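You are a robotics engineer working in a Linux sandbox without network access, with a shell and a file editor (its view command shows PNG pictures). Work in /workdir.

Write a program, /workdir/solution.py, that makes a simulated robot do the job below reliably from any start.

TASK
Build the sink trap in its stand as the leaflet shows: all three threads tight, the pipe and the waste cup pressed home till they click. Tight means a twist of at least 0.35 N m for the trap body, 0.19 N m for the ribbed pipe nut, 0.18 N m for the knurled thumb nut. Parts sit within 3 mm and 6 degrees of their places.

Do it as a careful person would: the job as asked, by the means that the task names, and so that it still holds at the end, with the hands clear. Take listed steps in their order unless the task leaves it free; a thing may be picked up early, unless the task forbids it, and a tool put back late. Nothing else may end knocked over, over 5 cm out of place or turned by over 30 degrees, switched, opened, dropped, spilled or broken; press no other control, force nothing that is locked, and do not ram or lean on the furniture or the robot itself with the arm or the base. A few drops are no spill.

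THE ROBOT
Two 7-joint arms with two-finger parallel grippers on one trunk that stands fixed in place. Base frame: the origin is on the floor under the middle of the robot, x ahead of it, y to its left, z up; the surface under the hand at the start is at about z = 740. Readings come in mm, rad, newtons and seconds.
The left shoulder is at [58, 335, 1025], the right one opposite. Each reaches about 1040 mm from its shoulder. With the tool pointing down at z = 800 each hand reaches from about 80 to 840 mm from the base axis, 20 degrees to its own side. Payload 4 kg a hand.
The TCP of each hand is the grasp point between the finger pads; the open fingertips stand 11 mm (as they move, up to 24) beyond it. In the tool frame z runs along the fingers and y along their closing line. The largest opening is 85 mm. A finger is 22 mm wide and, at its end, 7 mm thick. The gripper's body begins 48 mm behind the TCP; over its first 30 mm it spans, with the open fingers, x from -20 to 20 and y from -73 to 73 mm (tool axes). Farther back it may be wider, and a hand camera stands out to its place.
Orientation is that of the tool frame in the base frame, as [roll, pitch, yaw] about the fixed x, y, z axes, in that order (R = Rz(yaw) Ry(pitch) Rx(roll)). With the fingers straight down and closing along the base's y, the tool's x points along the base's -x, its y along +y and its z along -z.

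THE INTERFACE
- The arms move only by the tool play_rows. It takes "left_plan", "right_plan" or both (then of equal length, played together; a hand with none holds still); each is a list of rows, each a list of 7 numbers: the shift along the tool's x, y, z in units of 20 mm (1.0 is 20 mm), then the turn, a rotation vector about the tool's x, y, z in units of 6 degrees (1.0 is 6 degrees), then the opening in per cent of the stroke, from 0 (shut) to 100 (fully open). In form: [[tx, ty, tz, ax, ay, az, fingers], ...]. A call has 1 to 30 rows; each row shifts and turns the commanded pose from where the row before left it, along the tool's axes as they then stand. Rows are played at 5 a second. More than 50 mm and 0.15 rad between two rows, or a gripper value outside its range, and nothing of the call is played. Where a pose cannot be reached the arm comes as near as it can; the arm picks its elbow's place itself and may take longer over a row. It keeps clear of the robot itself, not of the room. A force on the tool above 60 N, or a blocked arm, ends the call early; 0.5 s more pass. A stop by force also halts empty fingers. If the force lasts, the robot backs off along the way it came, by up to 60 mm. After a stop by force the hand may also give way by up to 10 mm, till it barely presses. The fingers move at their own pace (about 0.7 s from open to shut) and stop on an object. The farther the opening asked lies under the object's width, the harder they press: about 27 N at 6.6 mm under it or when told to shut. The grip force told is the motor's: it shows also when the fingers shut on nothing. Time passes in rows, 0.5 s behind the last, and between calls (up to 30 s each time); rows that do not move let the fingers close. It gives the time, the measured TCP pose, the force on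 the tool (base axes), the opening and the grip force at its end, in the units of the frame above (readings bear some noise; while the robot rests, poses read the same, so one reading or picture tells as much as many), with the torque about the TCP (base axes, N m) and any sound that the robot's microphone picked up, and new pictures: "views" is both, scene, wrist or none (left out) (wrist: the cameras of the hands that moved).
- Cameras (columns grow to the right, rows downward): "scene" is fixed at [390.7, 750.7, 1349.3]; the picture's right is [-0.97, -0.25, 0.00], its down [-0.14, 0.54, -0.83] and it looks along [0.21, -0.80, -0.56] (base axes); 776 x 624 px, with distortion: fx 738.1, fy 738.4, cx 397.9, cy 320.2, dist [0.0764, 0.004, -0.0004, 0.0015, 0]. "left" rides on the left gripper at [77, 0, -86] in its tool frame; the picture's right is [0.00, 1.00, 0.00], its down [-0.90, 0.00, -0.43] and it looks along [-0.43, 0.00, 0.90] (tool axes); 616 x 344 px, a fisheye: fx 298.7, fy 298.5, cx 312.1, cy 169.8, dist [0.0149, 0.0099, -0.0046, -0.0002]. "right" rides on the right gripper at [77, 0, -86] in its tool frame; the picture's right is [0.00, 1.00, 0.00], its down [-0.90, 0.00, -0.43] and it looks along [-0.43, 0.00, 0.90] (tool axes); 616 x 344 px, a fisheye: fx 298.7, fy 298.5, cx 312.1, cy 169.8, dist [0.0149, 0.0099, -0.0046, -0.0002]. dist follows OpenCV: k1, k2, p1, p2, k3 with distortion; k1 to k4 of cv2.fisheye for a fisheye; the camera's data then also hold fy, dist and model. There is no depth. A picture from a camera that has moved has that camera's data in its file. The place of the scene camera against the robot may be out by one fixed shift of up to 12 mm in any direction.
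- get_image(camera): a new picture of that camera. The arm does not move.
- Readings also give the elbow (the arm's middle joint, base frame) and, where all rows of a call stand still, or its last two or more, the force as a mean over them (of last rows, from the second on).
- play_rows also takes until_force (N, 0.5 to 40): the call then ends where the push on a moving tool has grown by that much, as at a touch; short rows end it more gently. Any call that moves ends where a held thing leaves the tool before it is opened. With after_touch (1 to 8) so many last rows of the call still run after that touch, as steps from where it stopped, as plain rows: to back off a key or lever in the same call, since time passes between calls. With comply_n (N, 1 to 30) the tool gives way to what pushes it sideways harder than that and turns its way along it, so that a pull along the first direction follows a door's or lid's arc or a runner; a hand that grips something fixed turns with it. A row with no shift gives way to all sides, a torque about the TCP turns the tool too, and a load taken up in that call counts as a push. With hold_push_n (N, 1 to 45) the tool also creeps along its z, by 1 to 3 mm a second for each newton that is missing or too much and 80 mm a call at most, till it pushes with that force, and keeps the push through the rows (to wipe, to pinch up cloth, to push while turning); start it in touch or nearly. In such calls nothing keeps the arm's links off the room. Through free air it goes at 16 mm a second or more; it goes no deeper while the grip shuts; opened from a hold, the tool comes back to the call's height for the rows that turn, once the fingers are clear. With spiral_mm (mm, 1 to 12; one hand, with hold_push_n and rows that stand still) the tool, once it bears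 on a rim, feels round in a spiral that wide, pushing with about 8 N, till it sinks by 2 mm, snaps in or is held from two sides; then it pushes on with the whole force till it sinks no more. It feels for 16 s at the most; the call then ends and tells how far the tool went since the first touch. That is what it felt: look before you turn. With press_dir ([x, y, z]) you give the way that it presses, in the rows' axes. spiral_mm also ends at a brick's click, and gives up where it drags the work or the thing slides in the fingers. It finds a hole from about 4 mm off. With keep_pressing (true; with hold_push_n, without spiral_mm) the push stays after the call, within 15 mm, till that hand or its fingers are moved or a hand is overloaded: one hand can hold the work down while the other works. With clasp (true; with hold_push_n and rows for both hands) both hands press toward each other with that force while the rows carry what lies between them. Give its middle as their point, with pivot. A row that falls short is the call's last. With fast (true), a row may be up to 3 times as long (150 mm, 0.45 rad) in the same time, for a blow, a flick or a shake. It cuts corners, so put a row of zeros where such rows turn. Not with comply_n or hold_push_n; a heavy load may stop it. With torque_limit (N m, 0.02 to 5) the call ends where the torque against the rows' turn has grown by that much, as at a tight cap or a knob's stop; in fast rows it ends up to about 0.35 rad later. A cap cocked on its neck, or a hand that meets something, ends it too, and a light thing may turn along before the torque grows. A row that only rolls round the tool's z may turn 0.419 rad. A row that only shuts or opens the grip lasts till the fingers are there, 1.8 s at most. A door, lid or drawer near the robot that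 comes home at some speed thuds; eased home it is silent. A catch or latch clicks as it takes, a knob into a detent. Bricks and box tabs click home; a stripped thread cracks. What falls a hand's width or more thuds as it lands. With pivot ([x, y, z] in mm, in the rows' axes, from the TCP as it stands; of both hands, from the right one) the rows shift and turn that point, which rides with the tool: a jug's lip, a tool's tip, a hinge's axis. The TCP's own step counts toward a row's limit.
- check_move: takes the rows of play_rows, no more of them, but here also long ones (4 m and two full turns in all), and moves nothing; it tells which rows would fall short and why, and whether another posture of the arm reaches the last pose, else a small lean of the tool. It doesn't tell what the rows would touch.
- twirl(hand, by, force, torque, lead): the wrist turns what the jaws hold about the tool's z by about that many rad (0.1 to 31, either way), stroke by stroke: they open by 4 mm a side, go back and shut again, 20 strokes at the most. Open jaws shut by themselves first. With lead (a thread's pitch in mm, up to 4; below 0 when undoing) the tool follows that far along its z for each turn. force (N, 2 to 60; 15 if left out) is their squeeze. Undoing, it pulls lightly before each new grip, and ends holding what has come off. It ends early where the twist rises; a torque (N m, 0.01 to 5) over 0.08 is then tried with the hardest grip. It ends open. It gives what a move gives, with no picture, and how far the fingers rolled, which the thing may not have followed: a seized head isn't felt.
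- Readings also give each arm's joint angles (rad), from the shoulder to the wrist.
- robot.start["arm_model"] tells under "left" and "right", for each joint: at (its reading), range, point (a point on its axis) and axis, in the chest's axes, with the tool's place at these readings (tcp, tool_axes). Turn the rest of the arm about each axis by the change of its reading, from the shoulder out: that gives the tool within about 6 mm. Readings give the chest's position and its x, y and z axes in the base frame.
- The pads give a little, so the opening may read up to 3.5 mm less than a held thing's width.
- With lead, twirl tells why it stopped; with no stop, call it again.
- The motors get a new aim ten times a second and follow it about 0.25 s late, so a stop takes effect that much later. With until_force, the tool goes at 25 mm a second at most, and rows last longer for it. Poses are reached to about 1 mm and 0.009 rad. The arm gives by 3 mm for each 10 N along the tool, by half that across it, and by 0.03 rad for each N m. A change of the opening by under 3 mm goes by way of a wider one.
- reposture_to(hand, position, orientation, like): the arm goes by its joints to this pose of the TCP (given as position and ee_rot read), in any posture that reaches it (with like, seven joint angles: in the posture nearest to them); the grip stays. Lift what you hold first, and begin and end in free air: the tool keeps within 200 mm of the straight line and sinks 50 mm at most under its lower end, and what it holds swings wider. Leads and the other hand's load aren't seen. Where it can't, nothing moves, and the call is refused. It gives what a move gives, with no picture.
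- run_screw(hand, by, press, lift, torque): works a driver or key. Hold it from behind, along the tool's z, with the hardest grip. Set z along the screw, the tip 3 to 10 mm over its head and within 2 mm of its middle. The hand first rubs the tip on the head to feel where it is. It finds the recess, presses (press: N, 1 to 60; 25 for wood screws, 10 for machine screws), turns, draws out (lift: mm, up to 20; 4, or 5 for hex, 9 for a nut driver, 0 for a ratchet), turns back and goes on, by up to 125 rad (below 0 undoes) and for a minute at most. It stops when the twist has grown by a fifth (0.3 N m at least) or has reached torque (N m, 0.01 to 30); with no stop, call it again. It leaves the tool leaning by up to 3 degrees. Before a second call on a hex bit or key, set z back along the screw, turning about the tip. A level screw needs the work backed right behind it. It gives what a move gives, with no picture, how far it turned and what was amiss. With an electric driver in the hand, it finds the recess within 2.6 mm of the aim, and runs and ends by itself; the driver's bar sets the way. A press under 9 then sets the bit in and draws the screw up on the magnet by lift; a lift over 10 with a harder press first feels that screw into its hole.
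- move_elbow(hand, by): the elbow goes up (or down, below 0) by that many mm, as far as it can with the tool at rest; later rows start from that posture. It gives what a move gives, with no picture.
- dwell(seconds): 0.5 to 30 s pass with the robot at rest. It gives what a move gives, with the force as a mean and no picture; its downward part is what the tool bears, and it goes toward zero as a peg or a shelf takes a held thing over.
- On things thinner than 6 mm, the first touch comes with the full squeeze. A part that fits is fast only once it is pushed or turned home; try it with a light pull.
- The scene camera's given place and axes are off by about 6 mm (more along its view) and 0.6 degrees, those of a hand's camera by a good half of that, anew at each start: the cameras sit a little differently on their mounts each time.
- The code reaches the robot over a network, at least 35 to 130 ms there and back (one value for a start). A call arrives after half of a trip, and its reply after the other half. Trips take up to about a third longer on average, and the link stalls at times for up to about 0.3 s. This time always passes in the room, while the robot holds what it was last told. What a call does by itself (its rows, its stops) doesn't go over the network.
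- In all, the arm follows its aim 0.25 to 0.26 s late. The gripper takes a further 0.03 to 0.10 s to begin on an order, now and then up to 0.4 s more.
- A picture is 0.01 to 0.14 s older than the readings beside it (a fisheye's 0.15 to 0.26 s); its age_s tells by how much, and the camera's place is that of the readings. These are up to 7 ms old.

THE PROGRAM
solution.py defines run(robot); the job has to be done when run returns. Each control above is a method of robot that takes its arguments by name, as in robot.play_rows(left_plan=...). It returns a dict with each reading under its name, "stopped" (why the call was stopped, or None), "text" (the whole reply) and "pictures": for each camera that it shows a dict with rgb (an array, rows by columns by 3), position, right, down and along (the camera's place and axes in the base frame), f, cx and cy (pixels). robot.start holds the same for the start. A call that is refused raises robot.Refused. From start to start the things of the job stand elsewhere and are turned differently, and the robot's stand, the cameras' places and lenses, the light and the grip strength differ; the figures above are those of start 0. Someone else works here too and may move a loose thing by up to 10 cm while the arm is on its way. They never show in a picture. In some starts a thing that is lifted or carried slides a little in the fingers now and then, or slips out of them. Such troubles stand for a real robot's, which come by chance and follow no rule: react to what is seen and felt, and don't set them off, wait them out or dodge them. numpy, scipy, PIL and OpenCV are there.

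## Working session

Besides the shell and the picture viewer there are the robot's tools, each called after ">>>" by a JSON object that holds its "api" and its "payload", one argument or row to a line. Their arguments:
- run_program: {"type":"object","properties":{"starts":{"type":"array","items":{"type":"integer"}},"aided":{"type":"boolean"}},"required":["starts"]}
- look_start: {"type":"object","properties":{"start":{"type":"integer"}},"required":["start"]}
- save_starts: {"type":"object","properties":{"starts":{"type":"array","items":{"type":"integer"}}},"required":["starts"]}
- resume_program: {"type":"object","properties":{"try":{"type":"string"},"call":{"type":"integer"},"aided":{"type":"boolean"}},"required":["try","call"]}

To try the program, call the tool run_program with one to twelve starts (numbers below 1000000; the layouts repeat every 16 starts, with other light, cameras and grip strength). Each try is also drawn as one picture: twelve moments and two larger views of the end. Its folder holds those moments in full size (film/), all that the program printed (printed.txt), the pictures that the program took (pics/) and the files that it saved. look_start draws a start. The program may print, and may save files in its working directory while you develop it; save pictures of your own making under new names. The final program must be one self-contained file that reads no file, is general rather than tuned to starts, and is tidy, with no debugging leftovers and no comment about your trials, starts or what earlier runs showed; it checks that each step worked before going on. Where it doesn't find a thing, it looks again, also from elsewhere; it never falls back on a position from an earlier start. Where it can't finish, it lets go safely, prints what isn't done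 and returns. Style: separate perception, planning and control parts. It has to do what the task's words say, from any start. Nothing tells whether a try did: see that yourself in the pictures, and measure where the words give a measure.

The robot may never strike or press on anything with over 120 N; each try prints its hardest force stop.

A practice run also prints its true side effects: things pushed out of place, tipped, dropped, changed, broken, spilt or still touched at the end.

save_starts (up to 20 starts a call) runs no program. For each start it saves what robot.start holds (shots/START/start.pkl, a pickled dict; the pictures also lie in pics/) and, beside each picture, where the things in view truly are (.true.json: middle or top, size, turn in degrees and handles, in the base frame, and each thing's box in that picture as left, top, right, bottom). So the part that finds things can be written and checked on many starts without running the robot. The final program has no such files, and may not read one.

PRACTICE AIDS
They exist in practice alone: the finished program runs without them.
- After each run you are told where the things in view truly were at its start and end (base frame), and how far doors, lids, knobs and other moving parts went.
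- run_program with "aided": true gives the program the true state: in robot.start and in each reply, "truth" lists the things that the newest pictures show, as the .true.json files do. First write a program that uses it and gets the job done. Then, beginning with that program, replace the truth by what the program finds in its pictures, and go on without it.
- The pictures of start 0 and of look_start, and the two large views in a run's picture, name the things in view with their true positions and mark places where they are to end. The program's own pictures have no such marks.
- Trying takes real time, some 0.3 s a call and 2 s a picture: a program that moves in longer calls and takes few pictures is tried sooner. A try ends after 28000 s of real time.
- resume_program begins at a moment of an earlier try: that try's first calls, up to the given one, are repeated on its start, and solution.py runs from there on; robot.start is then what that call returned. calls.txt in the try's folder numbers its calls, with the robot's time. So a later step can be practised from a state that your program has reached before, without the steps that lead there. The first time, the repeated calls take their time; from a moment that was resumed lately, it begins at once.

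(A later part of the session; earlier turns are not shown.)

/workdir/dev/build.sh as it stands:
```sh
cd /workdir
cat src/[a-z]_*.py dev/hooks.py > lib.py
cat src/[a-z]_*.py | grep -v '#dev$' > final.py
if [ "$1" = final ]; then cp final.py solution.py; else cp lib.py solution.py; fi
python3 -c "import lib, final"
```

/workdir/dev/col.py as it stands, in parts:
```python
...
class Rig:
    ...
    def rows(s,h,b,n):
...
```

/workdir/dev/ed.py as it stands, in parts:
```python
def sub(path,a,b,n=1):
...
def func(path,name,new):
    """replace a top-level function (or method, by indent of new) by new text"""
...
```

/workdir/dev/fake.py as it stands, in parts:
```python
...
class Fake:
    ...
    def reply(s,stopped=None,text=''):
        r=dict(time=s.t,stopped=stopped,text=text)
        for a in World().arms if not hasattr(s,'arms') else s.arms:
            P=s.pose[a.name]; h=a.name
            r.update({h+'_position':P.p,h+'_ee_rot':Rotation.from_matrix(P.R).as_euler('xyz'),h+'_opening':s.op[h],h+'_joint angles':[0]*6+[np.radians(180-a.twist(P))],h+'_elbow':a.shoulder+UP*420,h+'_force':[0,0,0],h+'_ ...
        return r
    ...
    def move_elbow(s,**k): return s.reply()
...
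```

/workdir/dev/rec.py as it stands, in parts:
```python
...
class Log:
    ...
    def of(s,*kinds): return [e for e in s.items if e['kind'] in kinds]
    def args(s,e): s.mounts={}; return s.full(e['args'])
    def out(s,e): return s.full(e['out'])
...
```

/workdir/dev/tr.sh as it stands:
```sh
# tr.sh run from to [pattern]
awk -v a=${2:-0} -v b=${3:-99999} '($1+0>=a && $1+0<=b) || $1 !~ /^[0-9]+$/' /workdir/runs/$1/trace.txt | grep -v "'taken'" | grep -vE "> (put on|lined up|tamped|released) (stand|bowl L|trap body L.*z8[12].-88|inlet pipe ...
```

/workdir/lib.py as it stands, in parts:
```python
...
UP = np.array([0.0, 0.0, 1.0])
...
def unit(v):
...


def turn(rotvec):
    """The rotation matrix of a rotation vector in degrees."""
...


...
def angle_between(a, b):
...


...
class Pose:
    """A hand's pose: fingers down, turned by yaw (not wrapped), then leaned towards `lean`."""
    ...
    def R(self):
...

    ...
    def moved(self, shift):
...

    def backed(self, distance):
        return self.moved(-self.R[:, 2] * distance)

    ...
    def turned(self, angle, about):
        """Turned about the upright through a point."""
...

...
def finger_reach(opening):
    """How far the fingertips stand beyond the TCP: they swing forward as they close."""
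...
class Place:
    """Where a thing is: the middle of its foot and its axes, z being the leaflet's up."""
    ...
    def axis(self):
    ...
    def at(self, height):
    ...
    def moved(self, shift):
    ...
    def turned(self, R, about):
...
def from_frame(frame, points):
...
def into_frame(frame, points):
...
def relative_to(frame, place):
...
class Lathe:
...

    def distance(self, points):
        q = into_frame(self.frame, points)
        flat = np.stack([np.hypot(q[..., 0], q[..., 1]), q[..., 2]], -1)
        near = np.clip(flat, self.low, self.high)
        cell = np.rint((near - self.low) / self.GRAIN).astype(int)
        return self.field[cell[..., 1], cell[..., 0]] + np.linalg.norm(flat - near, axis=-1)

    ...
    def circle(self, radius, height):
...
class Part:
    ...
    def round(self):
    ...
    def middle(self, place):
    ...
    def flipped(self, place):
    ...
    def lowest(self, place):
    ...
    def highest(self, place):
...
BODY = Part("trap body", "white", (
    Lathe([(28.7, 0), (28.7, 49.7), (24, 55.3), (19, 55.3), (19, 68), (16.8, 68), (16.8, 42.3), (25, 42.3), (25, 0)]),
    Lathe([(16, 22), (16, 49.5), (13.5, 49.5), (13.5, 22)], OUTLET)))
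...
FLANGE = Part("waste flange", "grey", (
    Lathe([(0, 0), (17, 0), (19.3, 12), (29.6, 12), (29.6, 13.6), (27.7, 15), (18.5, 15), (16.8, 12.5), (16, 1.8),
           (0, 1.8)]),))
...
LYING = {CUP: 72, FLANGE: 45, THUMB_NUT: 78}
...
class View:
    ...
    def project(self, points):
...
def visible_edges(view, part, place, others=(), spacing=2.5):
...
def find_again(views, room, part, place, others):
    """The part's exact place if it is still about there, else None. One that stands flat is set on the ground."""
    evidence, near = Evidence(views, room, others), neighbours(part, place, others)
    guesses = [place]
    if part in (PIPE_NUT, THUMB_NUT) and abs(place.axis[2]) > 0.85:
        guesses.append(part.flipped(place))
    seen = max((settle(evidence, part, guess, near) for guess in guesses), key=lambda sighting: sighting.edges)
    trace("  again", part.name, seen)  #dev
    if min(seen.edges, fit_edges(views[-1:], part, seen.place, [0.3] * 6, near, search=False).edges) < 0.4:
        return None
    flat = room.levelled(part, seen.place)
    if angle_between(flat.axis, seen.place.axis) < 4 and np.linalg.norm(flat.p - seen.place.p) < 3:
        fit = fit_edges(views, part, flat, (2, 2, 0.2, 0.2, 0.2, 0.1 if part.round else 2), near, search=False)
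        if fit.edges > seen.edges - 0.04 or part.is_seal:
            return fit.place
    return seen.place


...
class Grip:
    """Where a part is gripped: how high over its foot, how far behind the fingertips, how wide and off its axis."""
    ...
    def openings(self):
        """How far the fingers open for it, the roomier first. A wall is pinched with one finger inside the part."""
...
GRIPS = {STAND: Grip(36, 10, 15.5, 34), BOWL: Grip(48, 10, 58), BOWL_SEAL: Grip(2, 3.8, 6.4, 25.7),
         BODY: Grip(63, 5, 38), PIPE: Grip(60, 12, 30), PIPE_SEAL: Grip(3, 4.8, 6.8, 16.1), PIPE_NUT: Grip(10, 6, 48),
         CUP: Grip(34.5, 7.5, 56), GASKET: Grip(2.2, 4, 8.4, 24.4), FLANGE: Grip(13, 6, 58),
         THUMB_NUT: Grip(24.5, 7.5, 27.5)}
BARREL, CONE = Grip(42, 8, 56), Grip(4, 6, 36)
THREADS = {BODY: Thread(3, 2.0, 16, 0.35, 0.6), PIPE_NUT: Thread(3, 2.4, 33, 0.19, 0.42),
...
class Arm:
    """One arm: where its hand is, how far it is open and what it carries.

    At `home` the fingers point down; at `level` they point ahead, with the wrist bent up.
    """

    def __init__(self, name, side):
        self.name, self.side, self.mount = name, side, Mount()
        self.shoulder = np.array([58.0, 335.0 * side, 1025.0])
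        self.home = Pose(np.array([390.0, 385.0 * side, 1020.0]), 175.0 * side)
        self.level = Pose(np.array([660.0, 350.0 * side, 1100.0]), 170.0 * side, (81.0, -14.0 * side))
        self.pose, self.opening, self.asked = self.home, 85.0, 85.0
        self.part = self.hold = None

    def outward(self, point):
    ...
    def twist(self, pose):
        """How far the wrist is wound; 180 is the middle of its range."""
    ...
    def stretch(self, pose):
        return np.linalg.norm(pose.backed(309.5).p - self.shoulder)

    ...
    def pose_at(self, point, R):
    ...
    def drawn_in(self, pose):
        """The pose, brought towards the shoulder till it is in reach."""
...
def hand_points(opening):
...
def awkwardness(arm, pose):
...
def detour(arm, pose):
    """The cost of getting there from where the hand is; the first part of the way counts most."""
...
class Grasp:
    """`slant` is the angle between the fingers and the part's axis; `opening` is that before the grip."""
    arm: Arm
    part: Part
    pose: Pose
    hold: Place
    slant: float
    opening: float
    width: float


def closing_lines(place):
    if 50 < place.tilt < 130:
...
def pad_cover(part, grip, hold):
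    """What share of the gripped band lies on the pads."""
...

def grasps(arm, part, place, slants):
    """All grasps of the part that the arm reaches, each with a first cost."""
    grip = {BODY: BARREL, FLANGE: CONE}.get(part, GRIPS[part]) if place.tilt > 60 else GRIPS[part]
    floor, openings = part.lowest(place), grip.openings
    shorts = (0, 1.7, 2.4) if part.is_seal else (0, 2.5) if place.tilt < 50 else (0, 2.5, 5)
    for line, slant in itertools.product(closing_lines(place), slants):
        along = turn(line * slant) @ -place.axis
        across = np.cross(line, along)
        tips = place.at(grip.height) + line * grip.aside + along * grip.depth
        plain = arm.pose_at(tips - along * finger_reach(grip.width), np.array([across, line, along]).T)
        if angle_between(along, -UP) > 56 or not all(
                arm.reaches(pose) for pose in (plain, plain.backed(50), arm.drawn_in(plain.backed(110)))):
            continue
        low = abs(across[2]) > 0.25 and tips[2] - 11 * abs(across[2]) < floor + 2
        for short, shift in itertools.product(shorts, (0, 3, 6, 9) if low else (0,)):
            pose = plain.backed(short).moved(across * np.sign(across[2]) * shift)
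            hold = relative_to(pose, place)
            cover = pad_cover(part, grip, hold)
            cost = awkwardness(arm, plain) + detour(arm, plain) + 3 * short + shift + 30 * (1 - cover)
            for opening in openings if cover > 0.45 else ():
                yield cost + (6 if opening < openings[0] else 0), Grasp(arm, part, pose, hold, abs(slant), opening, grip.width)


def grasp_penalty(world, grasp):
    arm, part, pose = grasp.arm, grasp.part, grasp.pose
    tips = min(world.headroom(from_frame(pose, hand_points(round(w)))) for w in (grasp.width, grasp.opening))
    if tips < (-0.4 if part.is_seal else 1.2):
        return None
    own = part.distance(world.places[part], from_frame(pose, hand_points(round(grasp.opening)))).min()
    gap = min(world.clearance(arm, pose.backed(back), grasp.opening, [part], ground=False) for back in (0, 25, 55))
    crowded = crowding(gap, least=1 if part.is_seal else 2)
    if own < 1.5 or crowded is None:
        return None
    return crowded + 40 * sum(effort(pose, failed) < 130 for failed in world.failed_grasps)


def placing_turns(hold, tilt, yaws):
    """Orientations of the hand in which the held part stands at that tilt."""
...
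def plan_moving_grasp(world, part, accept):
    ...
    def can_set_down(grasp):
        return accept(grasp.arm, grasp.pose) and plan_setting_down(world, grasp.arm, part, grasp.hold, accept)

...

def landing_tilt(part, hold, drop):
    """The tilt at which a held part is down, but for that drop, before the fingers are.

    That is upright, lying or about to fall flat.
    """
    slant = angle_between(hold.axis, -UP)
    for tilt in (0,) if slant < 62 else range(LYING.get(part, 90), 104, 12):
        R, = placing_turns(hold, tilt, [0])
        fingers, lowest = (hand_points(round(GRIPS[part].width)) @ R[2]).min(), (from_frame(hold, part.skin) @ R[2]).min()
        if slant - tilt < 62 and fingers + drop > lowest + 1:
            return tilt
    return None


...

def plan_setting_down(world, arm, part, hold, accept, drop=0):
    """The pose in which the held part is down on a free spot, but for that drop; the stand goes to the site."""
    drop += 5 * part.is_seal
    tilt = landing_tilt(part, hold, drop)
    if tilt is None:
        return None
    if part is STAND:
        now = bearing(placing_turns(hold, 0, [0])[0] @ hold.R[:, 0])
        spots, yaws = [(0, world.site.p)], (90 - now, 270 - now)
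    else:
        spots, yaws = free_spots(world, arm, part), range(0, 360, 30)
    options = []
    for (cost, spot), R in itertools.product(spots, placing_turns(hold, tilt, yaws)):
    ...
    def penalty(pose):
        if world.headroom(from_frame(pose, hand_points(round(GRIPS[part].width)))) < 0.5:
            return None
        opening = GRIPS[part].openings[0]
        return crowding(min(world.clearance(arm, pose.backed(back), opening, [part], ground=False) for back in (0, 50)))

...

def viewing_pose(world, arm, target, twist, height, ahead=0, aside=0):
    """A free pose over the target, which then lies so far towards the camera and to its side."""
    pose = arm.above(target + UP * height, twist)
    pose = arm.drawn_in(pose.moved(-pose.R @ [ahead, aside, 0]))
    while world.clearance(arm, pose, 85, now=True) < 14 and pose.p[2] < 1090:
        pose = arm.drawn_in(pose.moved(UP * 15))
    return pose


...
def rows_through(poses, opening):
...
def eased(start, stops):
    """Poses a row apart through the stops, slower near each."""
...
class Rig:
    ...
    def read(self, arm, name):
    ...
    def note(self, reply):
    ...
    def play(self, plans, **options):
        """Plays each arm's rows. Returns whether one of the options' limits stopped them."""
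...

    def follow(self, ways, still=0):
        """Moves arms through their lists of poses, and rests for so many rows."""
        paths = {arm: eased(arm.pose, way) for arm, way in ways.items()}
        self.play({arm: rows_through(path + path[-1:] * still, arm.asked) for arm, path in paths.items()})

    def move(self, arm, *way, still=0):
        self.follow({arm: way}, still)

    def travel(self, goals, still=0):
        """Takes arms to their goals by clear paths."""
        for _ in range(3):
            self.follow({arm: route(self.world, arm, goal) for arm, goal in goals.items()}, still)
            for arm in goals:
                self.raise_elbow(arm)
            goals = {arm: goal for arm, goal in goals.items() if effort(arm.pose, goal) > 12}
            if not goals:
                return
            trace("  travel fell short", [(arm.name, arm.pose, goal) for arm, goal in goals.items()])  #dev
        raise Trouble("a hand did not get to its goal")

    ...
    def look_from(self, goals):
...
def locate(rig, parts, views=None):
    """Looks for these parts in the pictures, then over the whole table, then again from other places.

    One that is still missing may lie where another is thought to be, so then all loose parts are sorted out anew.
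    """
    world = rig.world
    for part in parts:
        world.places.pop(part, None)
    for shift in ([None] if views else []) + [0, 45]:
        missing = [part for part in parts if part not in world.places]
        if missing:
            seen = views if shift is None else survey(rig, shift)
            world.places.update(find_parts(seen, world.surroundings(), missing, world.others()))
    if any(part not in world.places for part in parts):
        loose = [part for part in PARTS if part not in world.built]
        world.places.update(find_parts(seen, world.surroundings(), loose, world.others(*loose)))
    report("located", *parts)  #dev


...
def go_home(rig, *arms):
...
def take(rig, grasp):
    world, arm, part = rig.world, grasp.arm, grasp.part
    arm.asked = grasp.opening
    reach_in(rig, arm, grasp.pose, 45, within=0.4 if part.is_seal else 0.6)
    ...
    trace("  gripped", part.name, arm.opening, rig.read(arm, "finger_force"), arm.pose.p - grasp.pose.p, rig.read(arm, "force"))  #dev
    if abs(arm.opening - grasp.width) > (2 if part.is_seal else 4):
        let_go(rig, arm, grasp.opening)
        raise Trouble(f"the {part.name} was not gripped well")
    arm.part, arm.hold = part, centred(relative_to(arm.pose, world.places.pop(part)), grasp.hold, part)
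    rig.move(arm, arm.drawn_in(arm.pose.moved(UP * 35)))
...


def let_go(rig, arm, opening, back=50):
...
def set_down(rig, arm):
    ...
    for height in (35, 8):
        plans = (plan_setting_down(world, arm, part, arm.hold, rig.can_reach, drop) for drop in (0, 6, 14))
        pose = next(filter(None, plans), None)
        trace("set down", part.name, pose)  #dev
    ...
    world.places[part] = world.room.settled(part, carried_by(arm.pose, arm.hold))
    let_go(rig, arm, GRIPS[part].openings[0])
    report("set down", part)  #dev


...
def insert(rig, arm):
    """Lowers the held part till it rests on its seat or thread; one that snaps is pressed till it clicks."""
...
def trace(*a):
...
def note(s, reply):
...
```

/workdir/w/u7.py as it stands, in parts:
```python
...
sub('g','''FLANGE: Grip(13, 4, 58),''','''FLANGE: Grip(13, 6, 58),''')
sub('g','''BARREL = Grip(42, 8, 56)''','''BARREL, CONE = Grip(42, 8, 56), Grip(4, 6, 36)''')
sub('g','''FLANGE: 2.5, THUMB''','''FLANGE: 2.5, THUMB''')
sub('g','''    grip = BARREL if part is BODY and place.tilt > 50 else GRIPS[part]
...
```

```bash
cd /workdir && W=260 sh dev/tr.sh 047_start84 305 345 | head -14; echo 85; W=200 sh dev/tr.sh 047_start85 0 9999 | grep -v found | awk '/== regain trap body/{p=1} /LOST trap body/{p=0} p' | head -30; echo 91;  W=200 sh dev/tr.sh 047_start91 0 9999 | grep -v found | awk '/== regain trap body/{p=1} /LOST trap body/{p=0} p' | head -24; echo 81; W=200 sh dev/tr.sh 047_start81 0 9999 | awk '/== regain trap body/{p=1} /LOST trap body/{p=0} p' | grep "body"
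```

```text
 306 #142 elbow left [402.3 219.9 1241.7] [-214.1 -108.5 117.6]
 307 #143 ! ['left hand out of reach, approached as far as the arm can: row 1']
 307 #144 in hand trap body [0.6 1.8 -0.8] [-0.4 1.5 2.] edges 0.45 -> 0.45
 307 #145 set down trap body P([345.8 151.9 791.5] y60 l[21. 33.])
 309 #146 elbow left [401.5 182.8 1216.7] [-210.7 -104.8 115.2]
 311 #147 ! ['left hand out of reach, approached as far as the arm can: row 1']
 313 #148 touched [0.7 0.8 0.8]
 315 #150 > set down trap body L([350.8 160.7 740.] t0.0 y5) err [16.2 27.8 -39.] T(335 133 z779-847 t0 y6)
 315 #150 grasp trap body ('right', P([349.9 159.1 820.8] y-120 l[3. 5.]), 6, 55)
 323 #151 elbow left [130.4 564.4 1369.] [-36.2 -224.1 74.2]
 330 #156 again trap body L([349.5 159.3 740.4] t4.9 y1) a-9126 s-1.00 e0.03
 337 #160 found trap body L([283.5 581.5 740.2] t1.3 y-121) a16 s0.08 e0.31
 344 #164 elbow left [272.4 495.1 1350.4] [-36.1 -162.5 56.3]
 File "solution.py", line 2352, in run
85
 316 #181 == regain trap body
 336 #194 > located trap body L([472.7 263.6 767.1] t81.8 y154) err [-1.5 0.1 3.] T(487 294 z724-813 t83 y154)
 336 #194 grasp trap body None
 336 #196 grasp trap body ('left', P([492.9 306.6 783.2] y251 l[-19. -24.]), 52, 73)
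 348 #200 again trap body L([473. 263. 768.4] t82.6 y154) a6480 s0.61 e0.65
 348 #200 > close trap body L([473. 263. 768.4] t82.6 y154) err [-1.2 -0.3 3.7] T(487 294 z724-813 t83 y154)
 360 #210 gripped trap body 56.3 36.4 [0.3 0.1 2.9] [-0.3 1.8 4.8]
 360 #211 > lifted trap body L([472.1 262.9 801.] t82.6 y154) err [-1.5 1.8 3.3] T(487 292 z759-844 t87 y158)
 360 #212 set down trap body P([570.1 287.7 796.9] y270 l[0. 52.])
 365 #214 in hand trap body [-2.3 0.8 -2.6] [-0.4 -5.3 -1.5] edges 0.56 -> 0.56
 365 #215 set down trap body P([570.7 286.7 796.1] y270 l[-2. 57.])
 369 #217 touched [1.4 -0.1 0.4]
 372 #219 > set down trap body L([571.4 300. 747.] t0.0 y150) err [-1.5 42.5 -27.] T(573 257 z774-842 t0 y148)
 372 #219 grasp trap body ('left', P([571.4 300. 827.9] y270 l[0. 0.]), 0, 55)
 377 #223 again trap body L([572.3 306.8 746.6] t8.0 y150) a-7101 s-0.67 e0.09
 433 #253 > located trap body None err T(383 385 z940-1053 t58 y67)
 477 #263 elbow left [291.7 399.1 1368.4] [-126.2 -126.8 58.]
 479 #264 elbow right [293.4 -400.8 1367.] [-127.2 128.4 59.4]
 505 #278 ! ['stopped in row 8 (left hand): the held thing left the tool; the commanded pose is now the measured one']
 505 #278 PRINT regain trap body: a move was stopped: stopped in row 8 (left hand): the held thing left the tool; the commanded pose is now the measured one.
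 515 #283 ! ['heard: thud']
 516 #284 ! ['heard: thud']
 522 #285 == regain trap body
 564 #311 > located trap body None err T(548 -163 z-13-64 t90 y6)
 564 #311 PRINT regain trap body: the trap body is nowhere to be seen.
91
 429 #258 == regain trap body
 443 #268 elbow left [278. 395.1 1379.] [-113.7 -121.3 48.8]
 451 #272 > located trap body L([598.9 107.7 775.4] t90.1 y-129) err [-0.2 -1.2 -2.7] T(625 87 z740-816 t90 y-128)
 451 #272 grasp trap body None
 451 #272 grasp trap body ('left', P([631.1 83.9 786.8] y142 l[1. -14.]), 100, 73)
 463 #276 again trap body L([599.6 107.2 776.1] t89.7 y-129) a7117 s0.80 e0.55
 463 #276 > close trap body L([599.6 107.2 776.1] t89.7 y-129) err [0.6 -1.4 -1.8] T(625 87 z740-816 t90 y-128)
 468 #278 touch, short by 15.2 [0.7 -0.1 0.]
 469 #279 PRINT regain trap body: the left hand met something.
 478 #285 == regain trap body
 478 #285 grasp trap body None
 478 #285 grasp trap body ('left', P([632.3 80.9 788.1] y141 l[0. -0.]), 90, 73)
 484 #289 again trap body L([603.2 108.4 774.7] t89.2 y-132) a7343 s0.70 e0.48
 484 #289 > close trap body L([603.2 108.4 774.7] t89.2 y-132) err [0.4 -1.6 -2.9] T(629 88 z741-815 t90 y-130)
 490 #292 touch, short by 26.8 [0.2 -0.5 2.5]
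 491 #293 PRINT regain trap body: the left hand met something.
 499 #299 == regain trap body
 499 #299 grasp trap body None
 499 #299 grasp trap body ('right', P([635.2 81.4 787.1] y-220 l[1. -0.]), 90, 73)
 506 #303 again trap body L([606.8 111.5 775.8] t90.2 y-131) a7593 s0.72 e0.49
 506 #303 > close trap body L([606.8 111.5 775.8] t90.2 y-131) err [1. -2.1 -1.3] T(631 91 z741-814 t90 y-132)
 506 #307 grasp trap body ('left', P([633.7 91. 783.5] y146 l[23. -42.]), 135, 73)
 517 #309 elbow left [328.5 526.9 1286.8] [7.3 -172.3 56.]
 521 #313 again trap body L([606.1 112.2 776.5] t89.8 y-133) a5628 s0.72 e0.48
81
 396 #186 == regain trap body
 422 #201 found trap body L([246.8 585.6 739.9] t1.9 y57) a911 s0.25 e0.10
 445 #214 found trap body L([968.9 -10.9 760.2] t78.3 y-132) a178 s0.06 e0.29
 445 #214 found trap body L([649.1 453.1 804.5] t173.7 y59) a6189 s0.34 e0.47
 445 #214 > located trap body None err T(268 93 z727-804 t90 y105)
 445 #214 PRINT regain trap body: the trap body is nowhere to be seen.
```

```bash
cd /workdir && cat > w/u9.py <<'E'
import sys; sys.path.insert(0,"/workdir/dev")
from rec import *
from PIL import Image
L=Log('047_start91'); ims=[]
for e in L.of('find_again'):
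    if e['call'] in (276,289):
        views,room,part,place,others=L.args(e); out=L.out(e); print(out,out.R[:,0],out.axis,e['truth']['trap body'])
        for v in views:
            im=v.rgb.copy(); ed=visible_edges(v,part,out)
            for p in ed.pixels: cv2.circle(im,tuple(np.int32(p)),1,(255,0,0),-1)
            ims.append(im)
L=Log('047_start81'); e=[e for e in L.of('find_parts') if e['call']==201][0]; views=L.args(e)[0]
for v in views[4:]:
    im=v.rgb.copy(); cv2.circle(im,tuple(np.int32(v.project(np.array([265,100,766.])))),6,(255,0,0),2); ims.append(im)
Image.fromarray(np.vstack([np.hstack(ims[i:i+2]) for i in range(0,len(ims),2)])).save('w/a.png')
E
python3 w/u9.py
```

```text
L([599.6 107.2 776.1] t89.7 y-129) [-0.3 -0.3  0.9] [ 0.8 -0.6  0. ] {'name': 'trap body', 'centre': [619.0, 79.0, 778.0], 'size': [78.0, 57.0, 68.0], 'yaw': -128.0, 'tilt': 90, 'foot_top_z': [740.0, 816.0]}
L([603.2 108.4 774.7] t89.2 y-132) [-0.2 -0.3  0.9] [ 0.8 -0.6  0. ] {'name': 'trap body', 'centre': [622.0, 80.0, 778.0], 'size': [78.0, 57.0, 68.0], 'yaw': -130.0, 'tilt': 90, 'foot_top_z': [741.0, 815.0]}
```

View /workdir/w/a.png

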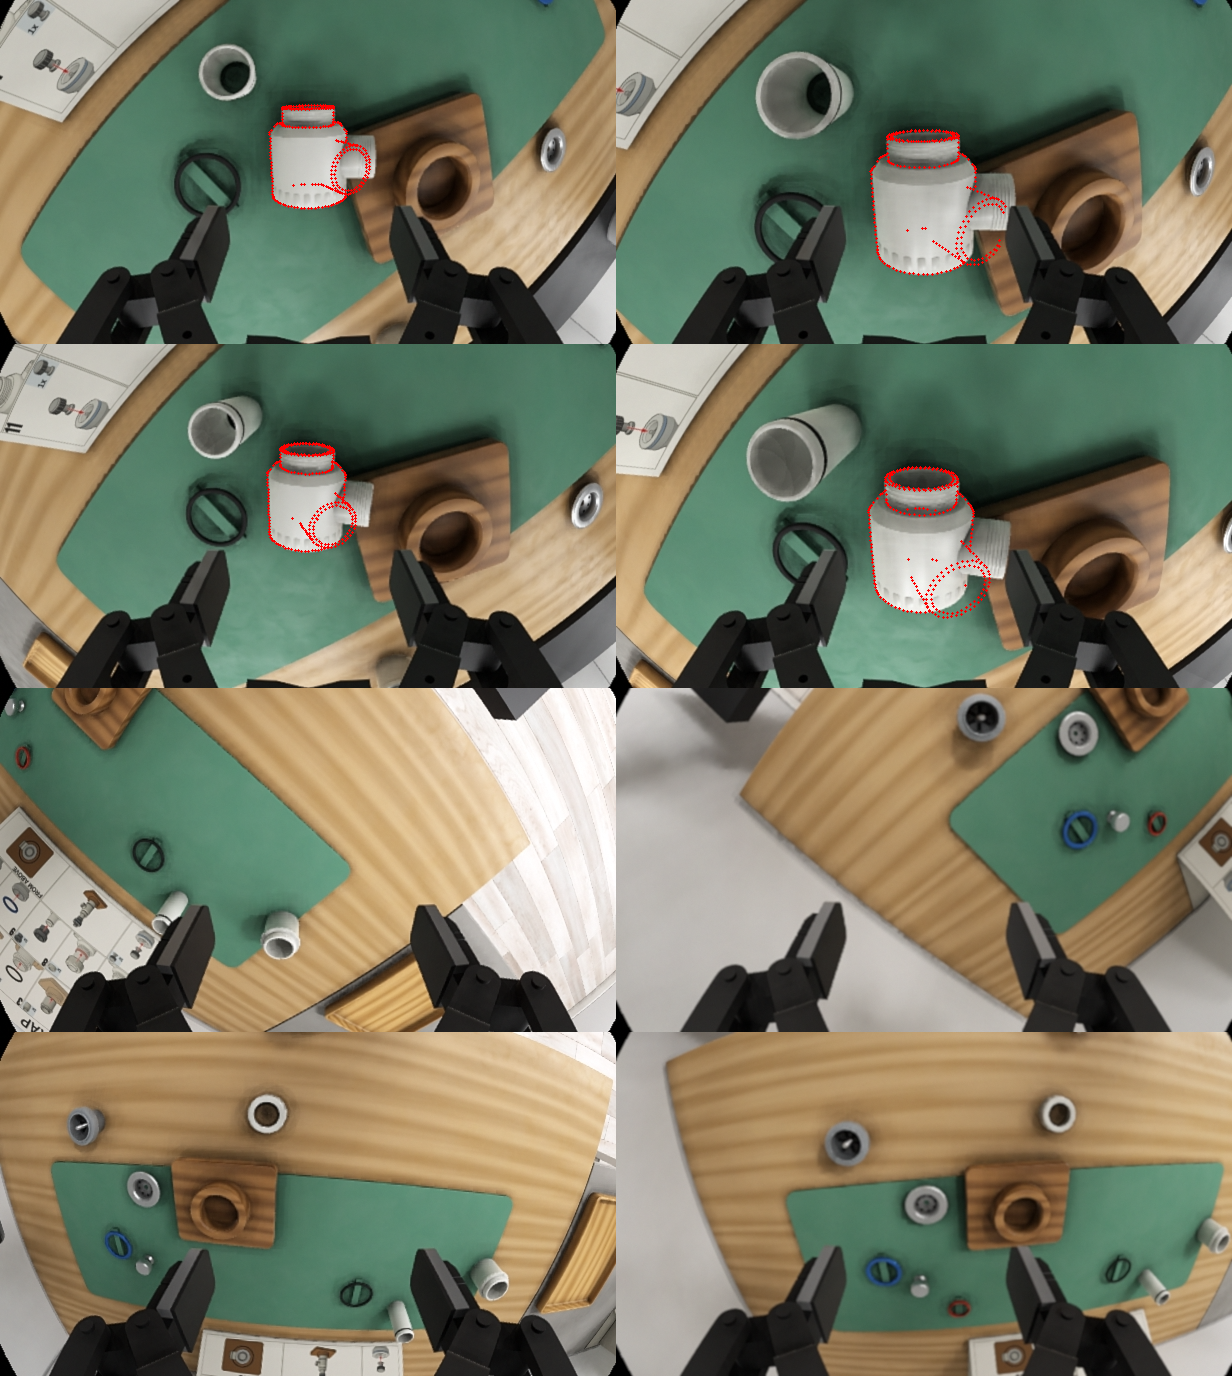

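```bash
cd /workdir && cat > w/v1.py <<'E'
import sys; sys.path.insert(0,"/workdir/dev")
from ed import *
# grips travel with the grasp
sub('g','''    opening: float
    width: float


def closing_lines''','''    opening: float
    grip: Grip


def closing_lines''')
func('g','grasps','''
def grasps(arm, part, place, slants):
    """All grasps of the part that the arm reaches, each with a first cost."""
    grips = LYING_GRIPS.get(part, [GRIPS[part]]) if place.tilt > 60 else [GRIPS[part]]
    shorts = (0, 1.7, 2.4) if part.is_seal else (0, 2.5) if place.tilt < 50 else (0, 2.5, 5)
    floor = part.lowest(place)
    for grip, line, slant in itertools.product(grips, closing_lines(place), slants):
        along = turn(line * slant) @ -place.axis
        across = np.cross(line, along)
        tips = place.at(grip.height) + line * grip.aside + along * grip.depth
        plain = arm.pose_at(tips - along * finger_reach(grip.width), np.array([across, line, along]).T)
        if angle_between(along, -UP) > 56 or not all(
                arm.reaches(pose) for pose in (plain, plain.backed(50), arm.drawn_in(plain.backed(110)))):
            continue
        low = abs(across[2]) > 0.25 and tips[2] - 11 * abs(across[2]) < floor + 2
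        base_cost = awkwardness(arm, plain) + detour(arm, plain) + 15 * grips.index(grip)
        for short, shift in itertools.product(shorts, (0, 3, 6, 9) if low else (0,)):
            pose = plain.backed(short).moved(across * np.sign(across[2]) * shift)
            hold = relative_to(pose, place)
            cover = pad_cover(part, grip, hold)
            for opening in grip.openings if cover > 0.45 else ():
                cost = base_cost + 3 * short + shift + 30 * (1 - cover) + 6 * (opening < grip.openings[0])
                yield cost, Grasp(arm, part, pose, hold, abs(slant), opening, grip)
''')
sub('g','BARREL, CONE = Grip(42, 8, 56), Grip(4, 6, 36)','BARREL = Grip(42, 8, 56)\nLYING_GRIPS = {BODY: [BARREL, GRIPS[BODY]], FLANGE: [Grip(4, 6, 36)]}')
sub('g','(grasp.width, grasp.opening)','(grasp.grip.width, grasp.opening)')
sub('g','plan_setting_down(world, grasp.arm, part, grasp.hold, accept)','plan_setting_down(world, grasp, accept)')
func('g','landing_tilt','''
def landing_tilt(grasp, drop):
    """The tilt at which a held part is down, but for that drop, before the fingers are.

    That is upright, lying or about to fall flat.
    """
    slant, skin = angle_between(grasp.hold.axis, -UP), from_frame(grasp.hold, grasp.part.skin)
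    for tilt in (0,) if slant < 62 else range(LYING.get(grasp.part, 90), 104, 12):
        up = placing_turns(grasp.hold, tilt, [0])[0][2]
        if slant - tilt < 62 and (hand_points(round(grasp.grip.width)) @ up).min() + drop > (skin @ up).min() + 1:
            return tilt
    return None
''')
sub('g','''def plan_setting_down(world, arm, part, hold, accept, drop=0):
    """The pose in which the held part is down on a free spot, but for that drop; the stand goes to the site."""
    drop += 5 * part.is_seal
    tilt = landing_tilt(part, hold, drop)
''','''def plan_setting_down(world, grasp, accept, drop=0):
    """The pose in which the held part is down on a free spot, but for that drop; the stand goes to the site."""
    arm, part, hold = grasp.arm, grasp.part, grasp.hold
    drop += 5 * part.is_seal
    tilt = landing_tilt(grasp, drop)
''')
sub('g','''hand_points(round(GRIPS[part].width)))) < 0.5:
            return None
        opening = GRIPS[part].openings[0]''','''hand_points(round(grasp.grip.width)))) < 0.5:
            return None
        opening = grasp.grip.openings[0]''')
func('g','centred','''
def centred(hold, grasp):
    """A part's place in the hand once the fingers have pushed it to their middle."""
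    height = grasp.grip.height
    return Place(hold.p + (0, (grasp.hold.at(height) - hold.at(height))[1], 0), grasp.hold.R)
''')
sub('g','self.part = self.hold = None','self.part = self.hold = self.grasp = None')
sub('i','abs(arm.opening - grasp.width)','abs(arm.opening - grasp.grip.width)')
sub('i','''    arm.part, arm.hold = part, centred(relative_to(arm.pose, world.places.pop(part)), grasp.hold, part)''',
'''    arm.part, arm.grasp, arm.hold = part, grasp, centred(relative_to(arm.pose, world.places.pop(part)), grasp)''')
sub('i','''        plans = (plan_setting_down(world, arm, part, arm.hold, rig.can_reach, drop) for drop in (0, 6, 14))
        pose = next(filter(None, plans), None)''','''        grasp = replace(arm.grasp, hold=arm.hold)
        pose = next(filter(None, (plan_setting_down(world, grasp, rig.can_reach, drop) for drop in (0, 6, 14))), None)''')
sub('i','let_go(rig, arm, GRIPS[part].openings[0])','let_go(rig, arm, max(grasp.grip.openings[0], GRIPS[part].openings[0]))')
# reach
func('g','reaches','''
    def elbow(self, pose):
        """Where the elbow is at its highest."""
        line = pose.backed(self.HAND).p - self.shoulder
        stretch, line = np.linalg.norm(line), unit(line)
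        along = min((self.UPPER_ARM ** 2 - self.FOREARM ** 2 + stretch ** 2) / (2 * stretch), self.UPPER_ARM)
        return self.shoulder + line * along + unit(UP - line * line[2]) * np.sqrt(self.UPPER_ARM ** 2 - along ** 2)

    def reaches(self, pose, spare=0):
        """Whether the arm gets there with its elbow up, its wrist within its limits and clear of the trunk."""
        wrist = pose.backed(self.HAND).p
        return (262 + spare <= np.linalg.norm(wrist - self.shoulder) <= 724 - spare and 30 <= self.twist(pose) <= 325
                and np.hypot(*wrist[:2]) > 300 and np.linalg.norm(wrist - self.shoulder * (1, -1, 1)) > 190
                and angle_between(wrist - self.elbow(pose), pose.R[:, 2]) < 110)
''')
sub('g','pose.backed(309.5)','pose.backed(self.HAND)')
sub('g','''    At `home` the fingers point down; at `level` they point ahead, with the wrist bent up.
    """
''','''    At `home` the fingers point down; at `level` they point ahead, with the wrist bent up.
    """
    UPPER_ARM, FOREARM, HAND = 420.8, 314.3, 309.5
''')
func('h','follow','''
    def follow(self, ways, still=0):
        """Moves arms through their lists of poses, and rests for so many rows.

        With an elbow near a wall it goes a few rows at a time, and brings the elbow in as needed.
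        """
        paths = {arm: eased(arm.pose, way) for arm, way in ways.items()}
        plans = {arm: rows_through(path + path[-1:] * still, arm.asked) for arm, path in paths.items()}
        while plans:
            for arm in plans:
                if self.elbow_room(arm) < 135:
                    self.raise_elbow(arm, beyond=45)
            count = max(int(min(self.elbow_room(arm) - 70 for arm in plans) / 18), 3)
            count += still if max(len(rows) for rows in plans.values()) <= count + still else 0
            self.play({arm: rows[:count] for arm, rows in plans.items()})
            plans = {arm: rows[count:] for arm, rows in plans.items() if rows[count:]}
''')
func('h','raise_elbow','''
    def elbow_room(self, arm):
        return self.world.room.wall_distance(self.read(arm, "elbow")) if self.world.room else 1000.0

    def raise_elbow(self, arm, beyond=170):
        """Takes the elbow back up if it has swung out or down by more than that."""
        off = arm.elbow(arm.pose) - self.read(arm, "elbow")
        if np.linalg.norm(off) > beyond:
            self.note(self.robot.move_elbow(hand=arm.name, by=float(np.clip(off[2] + 5, 10, 300))))
            trace("  elbow", arm.name, off, "->", arm.elbow(arm.pose) - self.read(arm, "elbow"), "room %.0f" % self.elbow_room(arm))  #dev
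''')
func('d','distance','') if 0 else None
sub('d','''    def distance(self, points):
        """How far points are from the leaflet and the walls."""
        flat = points[..., :2] - self.middle
        walls = np.minimum(flat[..., 1] - self.TABLE[0, 1], self.TABLE[1, 0] - flat[..., 0])
        return np.minimum(walls, self.LEAFLET.distance(into_frame(self.leaflet, points)))''','''    def wall_distance(self, points):
        flat = points[..., :2] - self.middle
        return np.minimum(flat[..., 1] - self.TABLE[0, 1], self.TABLE[1, 0] - flat[..., 0])

    def distance(self, points):
        """How far points are from the leaflet and the walls."""
        return np.minimum(self.wall_distance(points), self.LEAFLET.distance(into_frame(self.leaflet, points)))''')
# lying body: roll
sub('f','''        guesses.append(part.flipped(place))
''','''        guesses.append(part.flipped(place))
    if part is BODY and abs(place.axis[2]) < 0.5:
        guesses += [place.turned(turn(place.axis * roll), place.p) for roll in range(30, 360, 30)]
''')
E
python3 w/v1.py; sh dev/build.sh; grep -n "309.5" src/*; grep -n "\.width" dev/*.py | head
for s in 81 95; do W=170 sh dev/tr.sh 047_start$s 0 9999 | grep -v found | grep -B8 "left the fingers" | head -24; done
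```

```text
src/g_plan.py:73:    UPPER_ARM, FOREARM, HAND = 420.8, 314.3, 309.5
dev/fake.py:49:                L=f.f_locals; op=(L.get('grasp') or L.get('grip') or GRIPS[L['part']]).width
 225 #97 grasp waste cup None
 225 #99 grasp waste cup ('right', P([688.5 -408. 780.1] y-239 l[13. -22.]), 52, 73)
 235 #103 again waste cup L([708.9 -440.7 758.8] t73.3 y86) a5082 s0.95 e0.53
 235 #103 > close waste cup L([708.9 -440.7 758.8] t73.3 y86) err [-0.9 -1.3 -0.2] T(697 -420 z731-801 t73 y129)
 246 #111 gripped waste cup 56.8 27.2 [-0.1 0.4 0.3] [0. -0.6 0.7]
 246 #112 > lifted waste cup L([709.4 -441.6 793.8] t73.1 y85) err [0.7 -0.1 -0.2] T(696 -422 z765-836 t73 y131)
 246 #113 set down waste cup P([550.2 -291.3 790.8] y-90 l[-0. -45.])
 253 #114 ! ['stopped in row 28 (right hand): the held thing left the tool; the commanded pose is now the measured one']
 253 #114 PRINT regain waste cup: the waste cup left the fingers.
--
 986 #588 grasp pipe seal ('right', P([570. -336.5 771.5] y-180 l[0. 0.]), 0, 12.8)
 994 #592 again pipe seal L([569.6 -320.4 745.6] t0.2 y-14) a714 s0.87 e0.70
 994 #592 > close pipe seal L([570.2 -320.5 747.] t0.0 y-14) err [-0.8 -0.5 -0.] T(571 -320 z747-753 t0 y-102)
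1008 #600 gripped pipe seal 6.1 26.5 [0.1 -0.2 -0.1] [-0.4 0.3 -0.1]
1009 #601 > lifted pipe seal L([571. -321.6 784.1] t0.2 y-14) err [-0. 0.4 0.1] T(571 -322 z784-791 t0 y-101)
1009 #601 set down pipe seal P([570.3 -336.1 776.5] y-180 l[0. 0.])
1010 #603 in hand pipe seal [0.2 1.1 0.4] [0.9 -0.1 -0.] edges 0.78 -> 0.79
1010 #603 set down pipe seal P([570. -334.6 777.1] y-180 l[0. -1.])
1012 #604 PRINT drop pipe seal: the pipe seal left the fingers.
 164 #87 == regain thumb nut
 178 #97 elbow right [284.6 -396.3 1374.4] [-119.2 123.7 52.8]
 207 #114 > located thumb nut L([313. 258.4 740.] t0.1 y-0) err [3. -4.6 1.5] T(310 263 z738-770 t90 y-37)
 207 #114 grasp thumb nut ('right', P([313.1 258.4 780.9] y-120 l[-0. -0.]), 0, 44.5)
 243 #118 again thumb nut L([310.9 263.2 739.9] t1.5 y0) a442 s0.25 e0.50
 243 #118 > close thumb nut L([310.4 263.1 740.] t0.0 y0) err [0.4 0.1 1.5] T(310 263 z738-770 t90 y-37)
 253 #126 gripped thumb nut 25.3 31.0 [-0.1 -0.4 0.6] [-0.6 0. 2.7]
 254 #127 ! ['stopped in row 1 (right hand): the held thing left the tool; the commanded pose is now the measured one']
 254 #127 PRINT regain thumb nut: the thumb nut left the fingers.
```

```bash
cd /workdir && cat > w/v2.py <<'E'
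import sys; sys.path.insert(0,"/workdir/dev")
from ed import *
func('i','survey','''
def survey(rig, poses=SURVEYS[0]):
    """Pictures of the whole table from both hands."""
    views = []
    for x, y, z, yaw, lean in poses:
        views += rig.look_from({arm: Pose(np.array([x, y * arm.side, z], float), yaw * arm.side, (lean, 0))
                                for arm in rig.world.arms})
    go_home(rig, *rig.world.arms)
    return views
''')
sub('i','''    for shift in ([None] if views else []) + [0, 45]:
        missing = [part for part in parts if part not in world.places]
        if missing:
            seen = views if shift is None else survey(rig, shift)''','''    for poses in ([None] if views else []) + SURVEYS:
        missing = [part for part in parts if part not in world.places]
        if missing:
            seen = survey(rig, poses) if poses else views''')
sub('g','''def viewing_pose(''','''SURVEYS = [[(650, 130, 1025, 170, 22), (650, 330, 1025, 170, 22), (450, 330, 1050, 45, 0), (430, 120, 1050, 5, 0)],
           [(400, 130, 1030, 150, 0), (700, 150, 1030, 195, 32), (605, 400, 1010, 195, 22), (380, 380, 1020, 230, 0),
            (385, 165, 1035, 30, 0)]]


def viewing_pose(''')
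sub('/workdir/dev/fake.py',"op=(L.get('grasp') or L.get('grip') or GRIPS[L['part']]).width","op=(L['grasp'].grip if 'grasp' in L else L.get('grip') or GRIPS[L['part']]).width")
sub('/workdir/dev/fake.py',"h+'_elbow':a.shoulder+UP*420","h+'_elbow':a.elbow(P)")
E
python3 w/v2.py; sh dev/build.sh; sed -n 50,90p dev/fake.py; export OMP_NUM_THREADS=1; for n in 0 7 13; do timeout 280 python3 dev/fake.py $n 2>&1 | tail -4; done > w/o1 & for n in 1 8 10; do timeout 280 python3 dev/fake.py $n 2>&1 | tail -4; done > w/o2; wait; cat w/o1 w/o2
```

```text
            s.op[a.name]=op or s.op[a.name]
        if k.get('torque_limit') and len(rows)>=15 and abs(rows[0][5])<.6: stopped='asked'
        s.t+=n*.2+.7
        return s.reply(stopped,text)
    def check_move(s,**k): return dict(text='ok')
    def dwell(s,seconds): s.t+=seconds; return s.reply()
    def move_elbow(s,**k): return s.reply()
    def reposture_to(s,**k):
        a=getattr(DEV.rig.world,k['hand']); s.pose[a.name]=a.pose_at(np.array(k['position']),Rotation.from_euler('xyz',k['orientation']).as_matrix()); s.t+=8; return s.reply()
def dry(n):
    room,P=true_places(n)
    class V:
        def __init__(s,arm): s.mount=arm.mount
    Rig.look=lambda s,arm:V(arm)
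    lib.find_room=lambda v:room; lib.refit_room=lambda v,r:r
    lib.find_parts=lambda v,r,parts,k:{p:P[p] for p in parts}
    lib.fit_mount=lambda v,r,s,p,o:p; lib.find_again=lambda v,r,pt,p,o:p; lib.find_in_hand=lambda v,p,h:h
    lib.find_upright=lambda v,pt,p,*o:p; cnt=itertools.count()
    lib.find_seal=lambda v,s,p,r,o:p.moved(np.array([2.,-2,4])*(next(cnt)%3<2))
    moved=[]; sd=lib.set_down
    def set_down(rig,arm): moved.append(arm.part.name); sd(rig,arm)
    lib.set_down=set_down
    t=time.process_time(); f=Fake(n); lib._run(f); lib.set_down=sd
    print('== layout',n,'sim %.0f cpu %.0f'%(f.t,time.process_time()-t),'site',DEV.rig.world.site,moved,flush=True)
if __name__=='__main__':
    for n in sys.argv[1:]: dry(int(n))
The trap is built.
== layout 0 sim 812 cpu 34 site L([560.   0. 747.] t0.0 y95) ['stand', 'inlet pipe']
The trap is built.
== layout 7 sim 808 cpu 38 site L([ 425. -120.  740.] t0.0 y105) ['stand', 'thumb nut', 'thumb nut']
The trap is built.
== layout 13 sim 797 cpu 25 site L([527.  66. 747.] t0.0 y105) ['thumb nut', 'thumb nut']
The trap is built.
== layout 1 sim 764 cpu 27 site L([560.   0. 747.] t0.0 y105) ['stand']
The trap is built.
== layout 8 sim 796 cpu 33 site L([590.   0. 747.] t0.0 y95) ['stand', 'inlet pipe']
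The trap is built.
== layout 10 sim 756 cpu 26 site L([575.   0. 747.] t0.0 y105) ['stand']
```

```bash
cd /workdir && sh dev/build.sh
```

```text
(no output)
```

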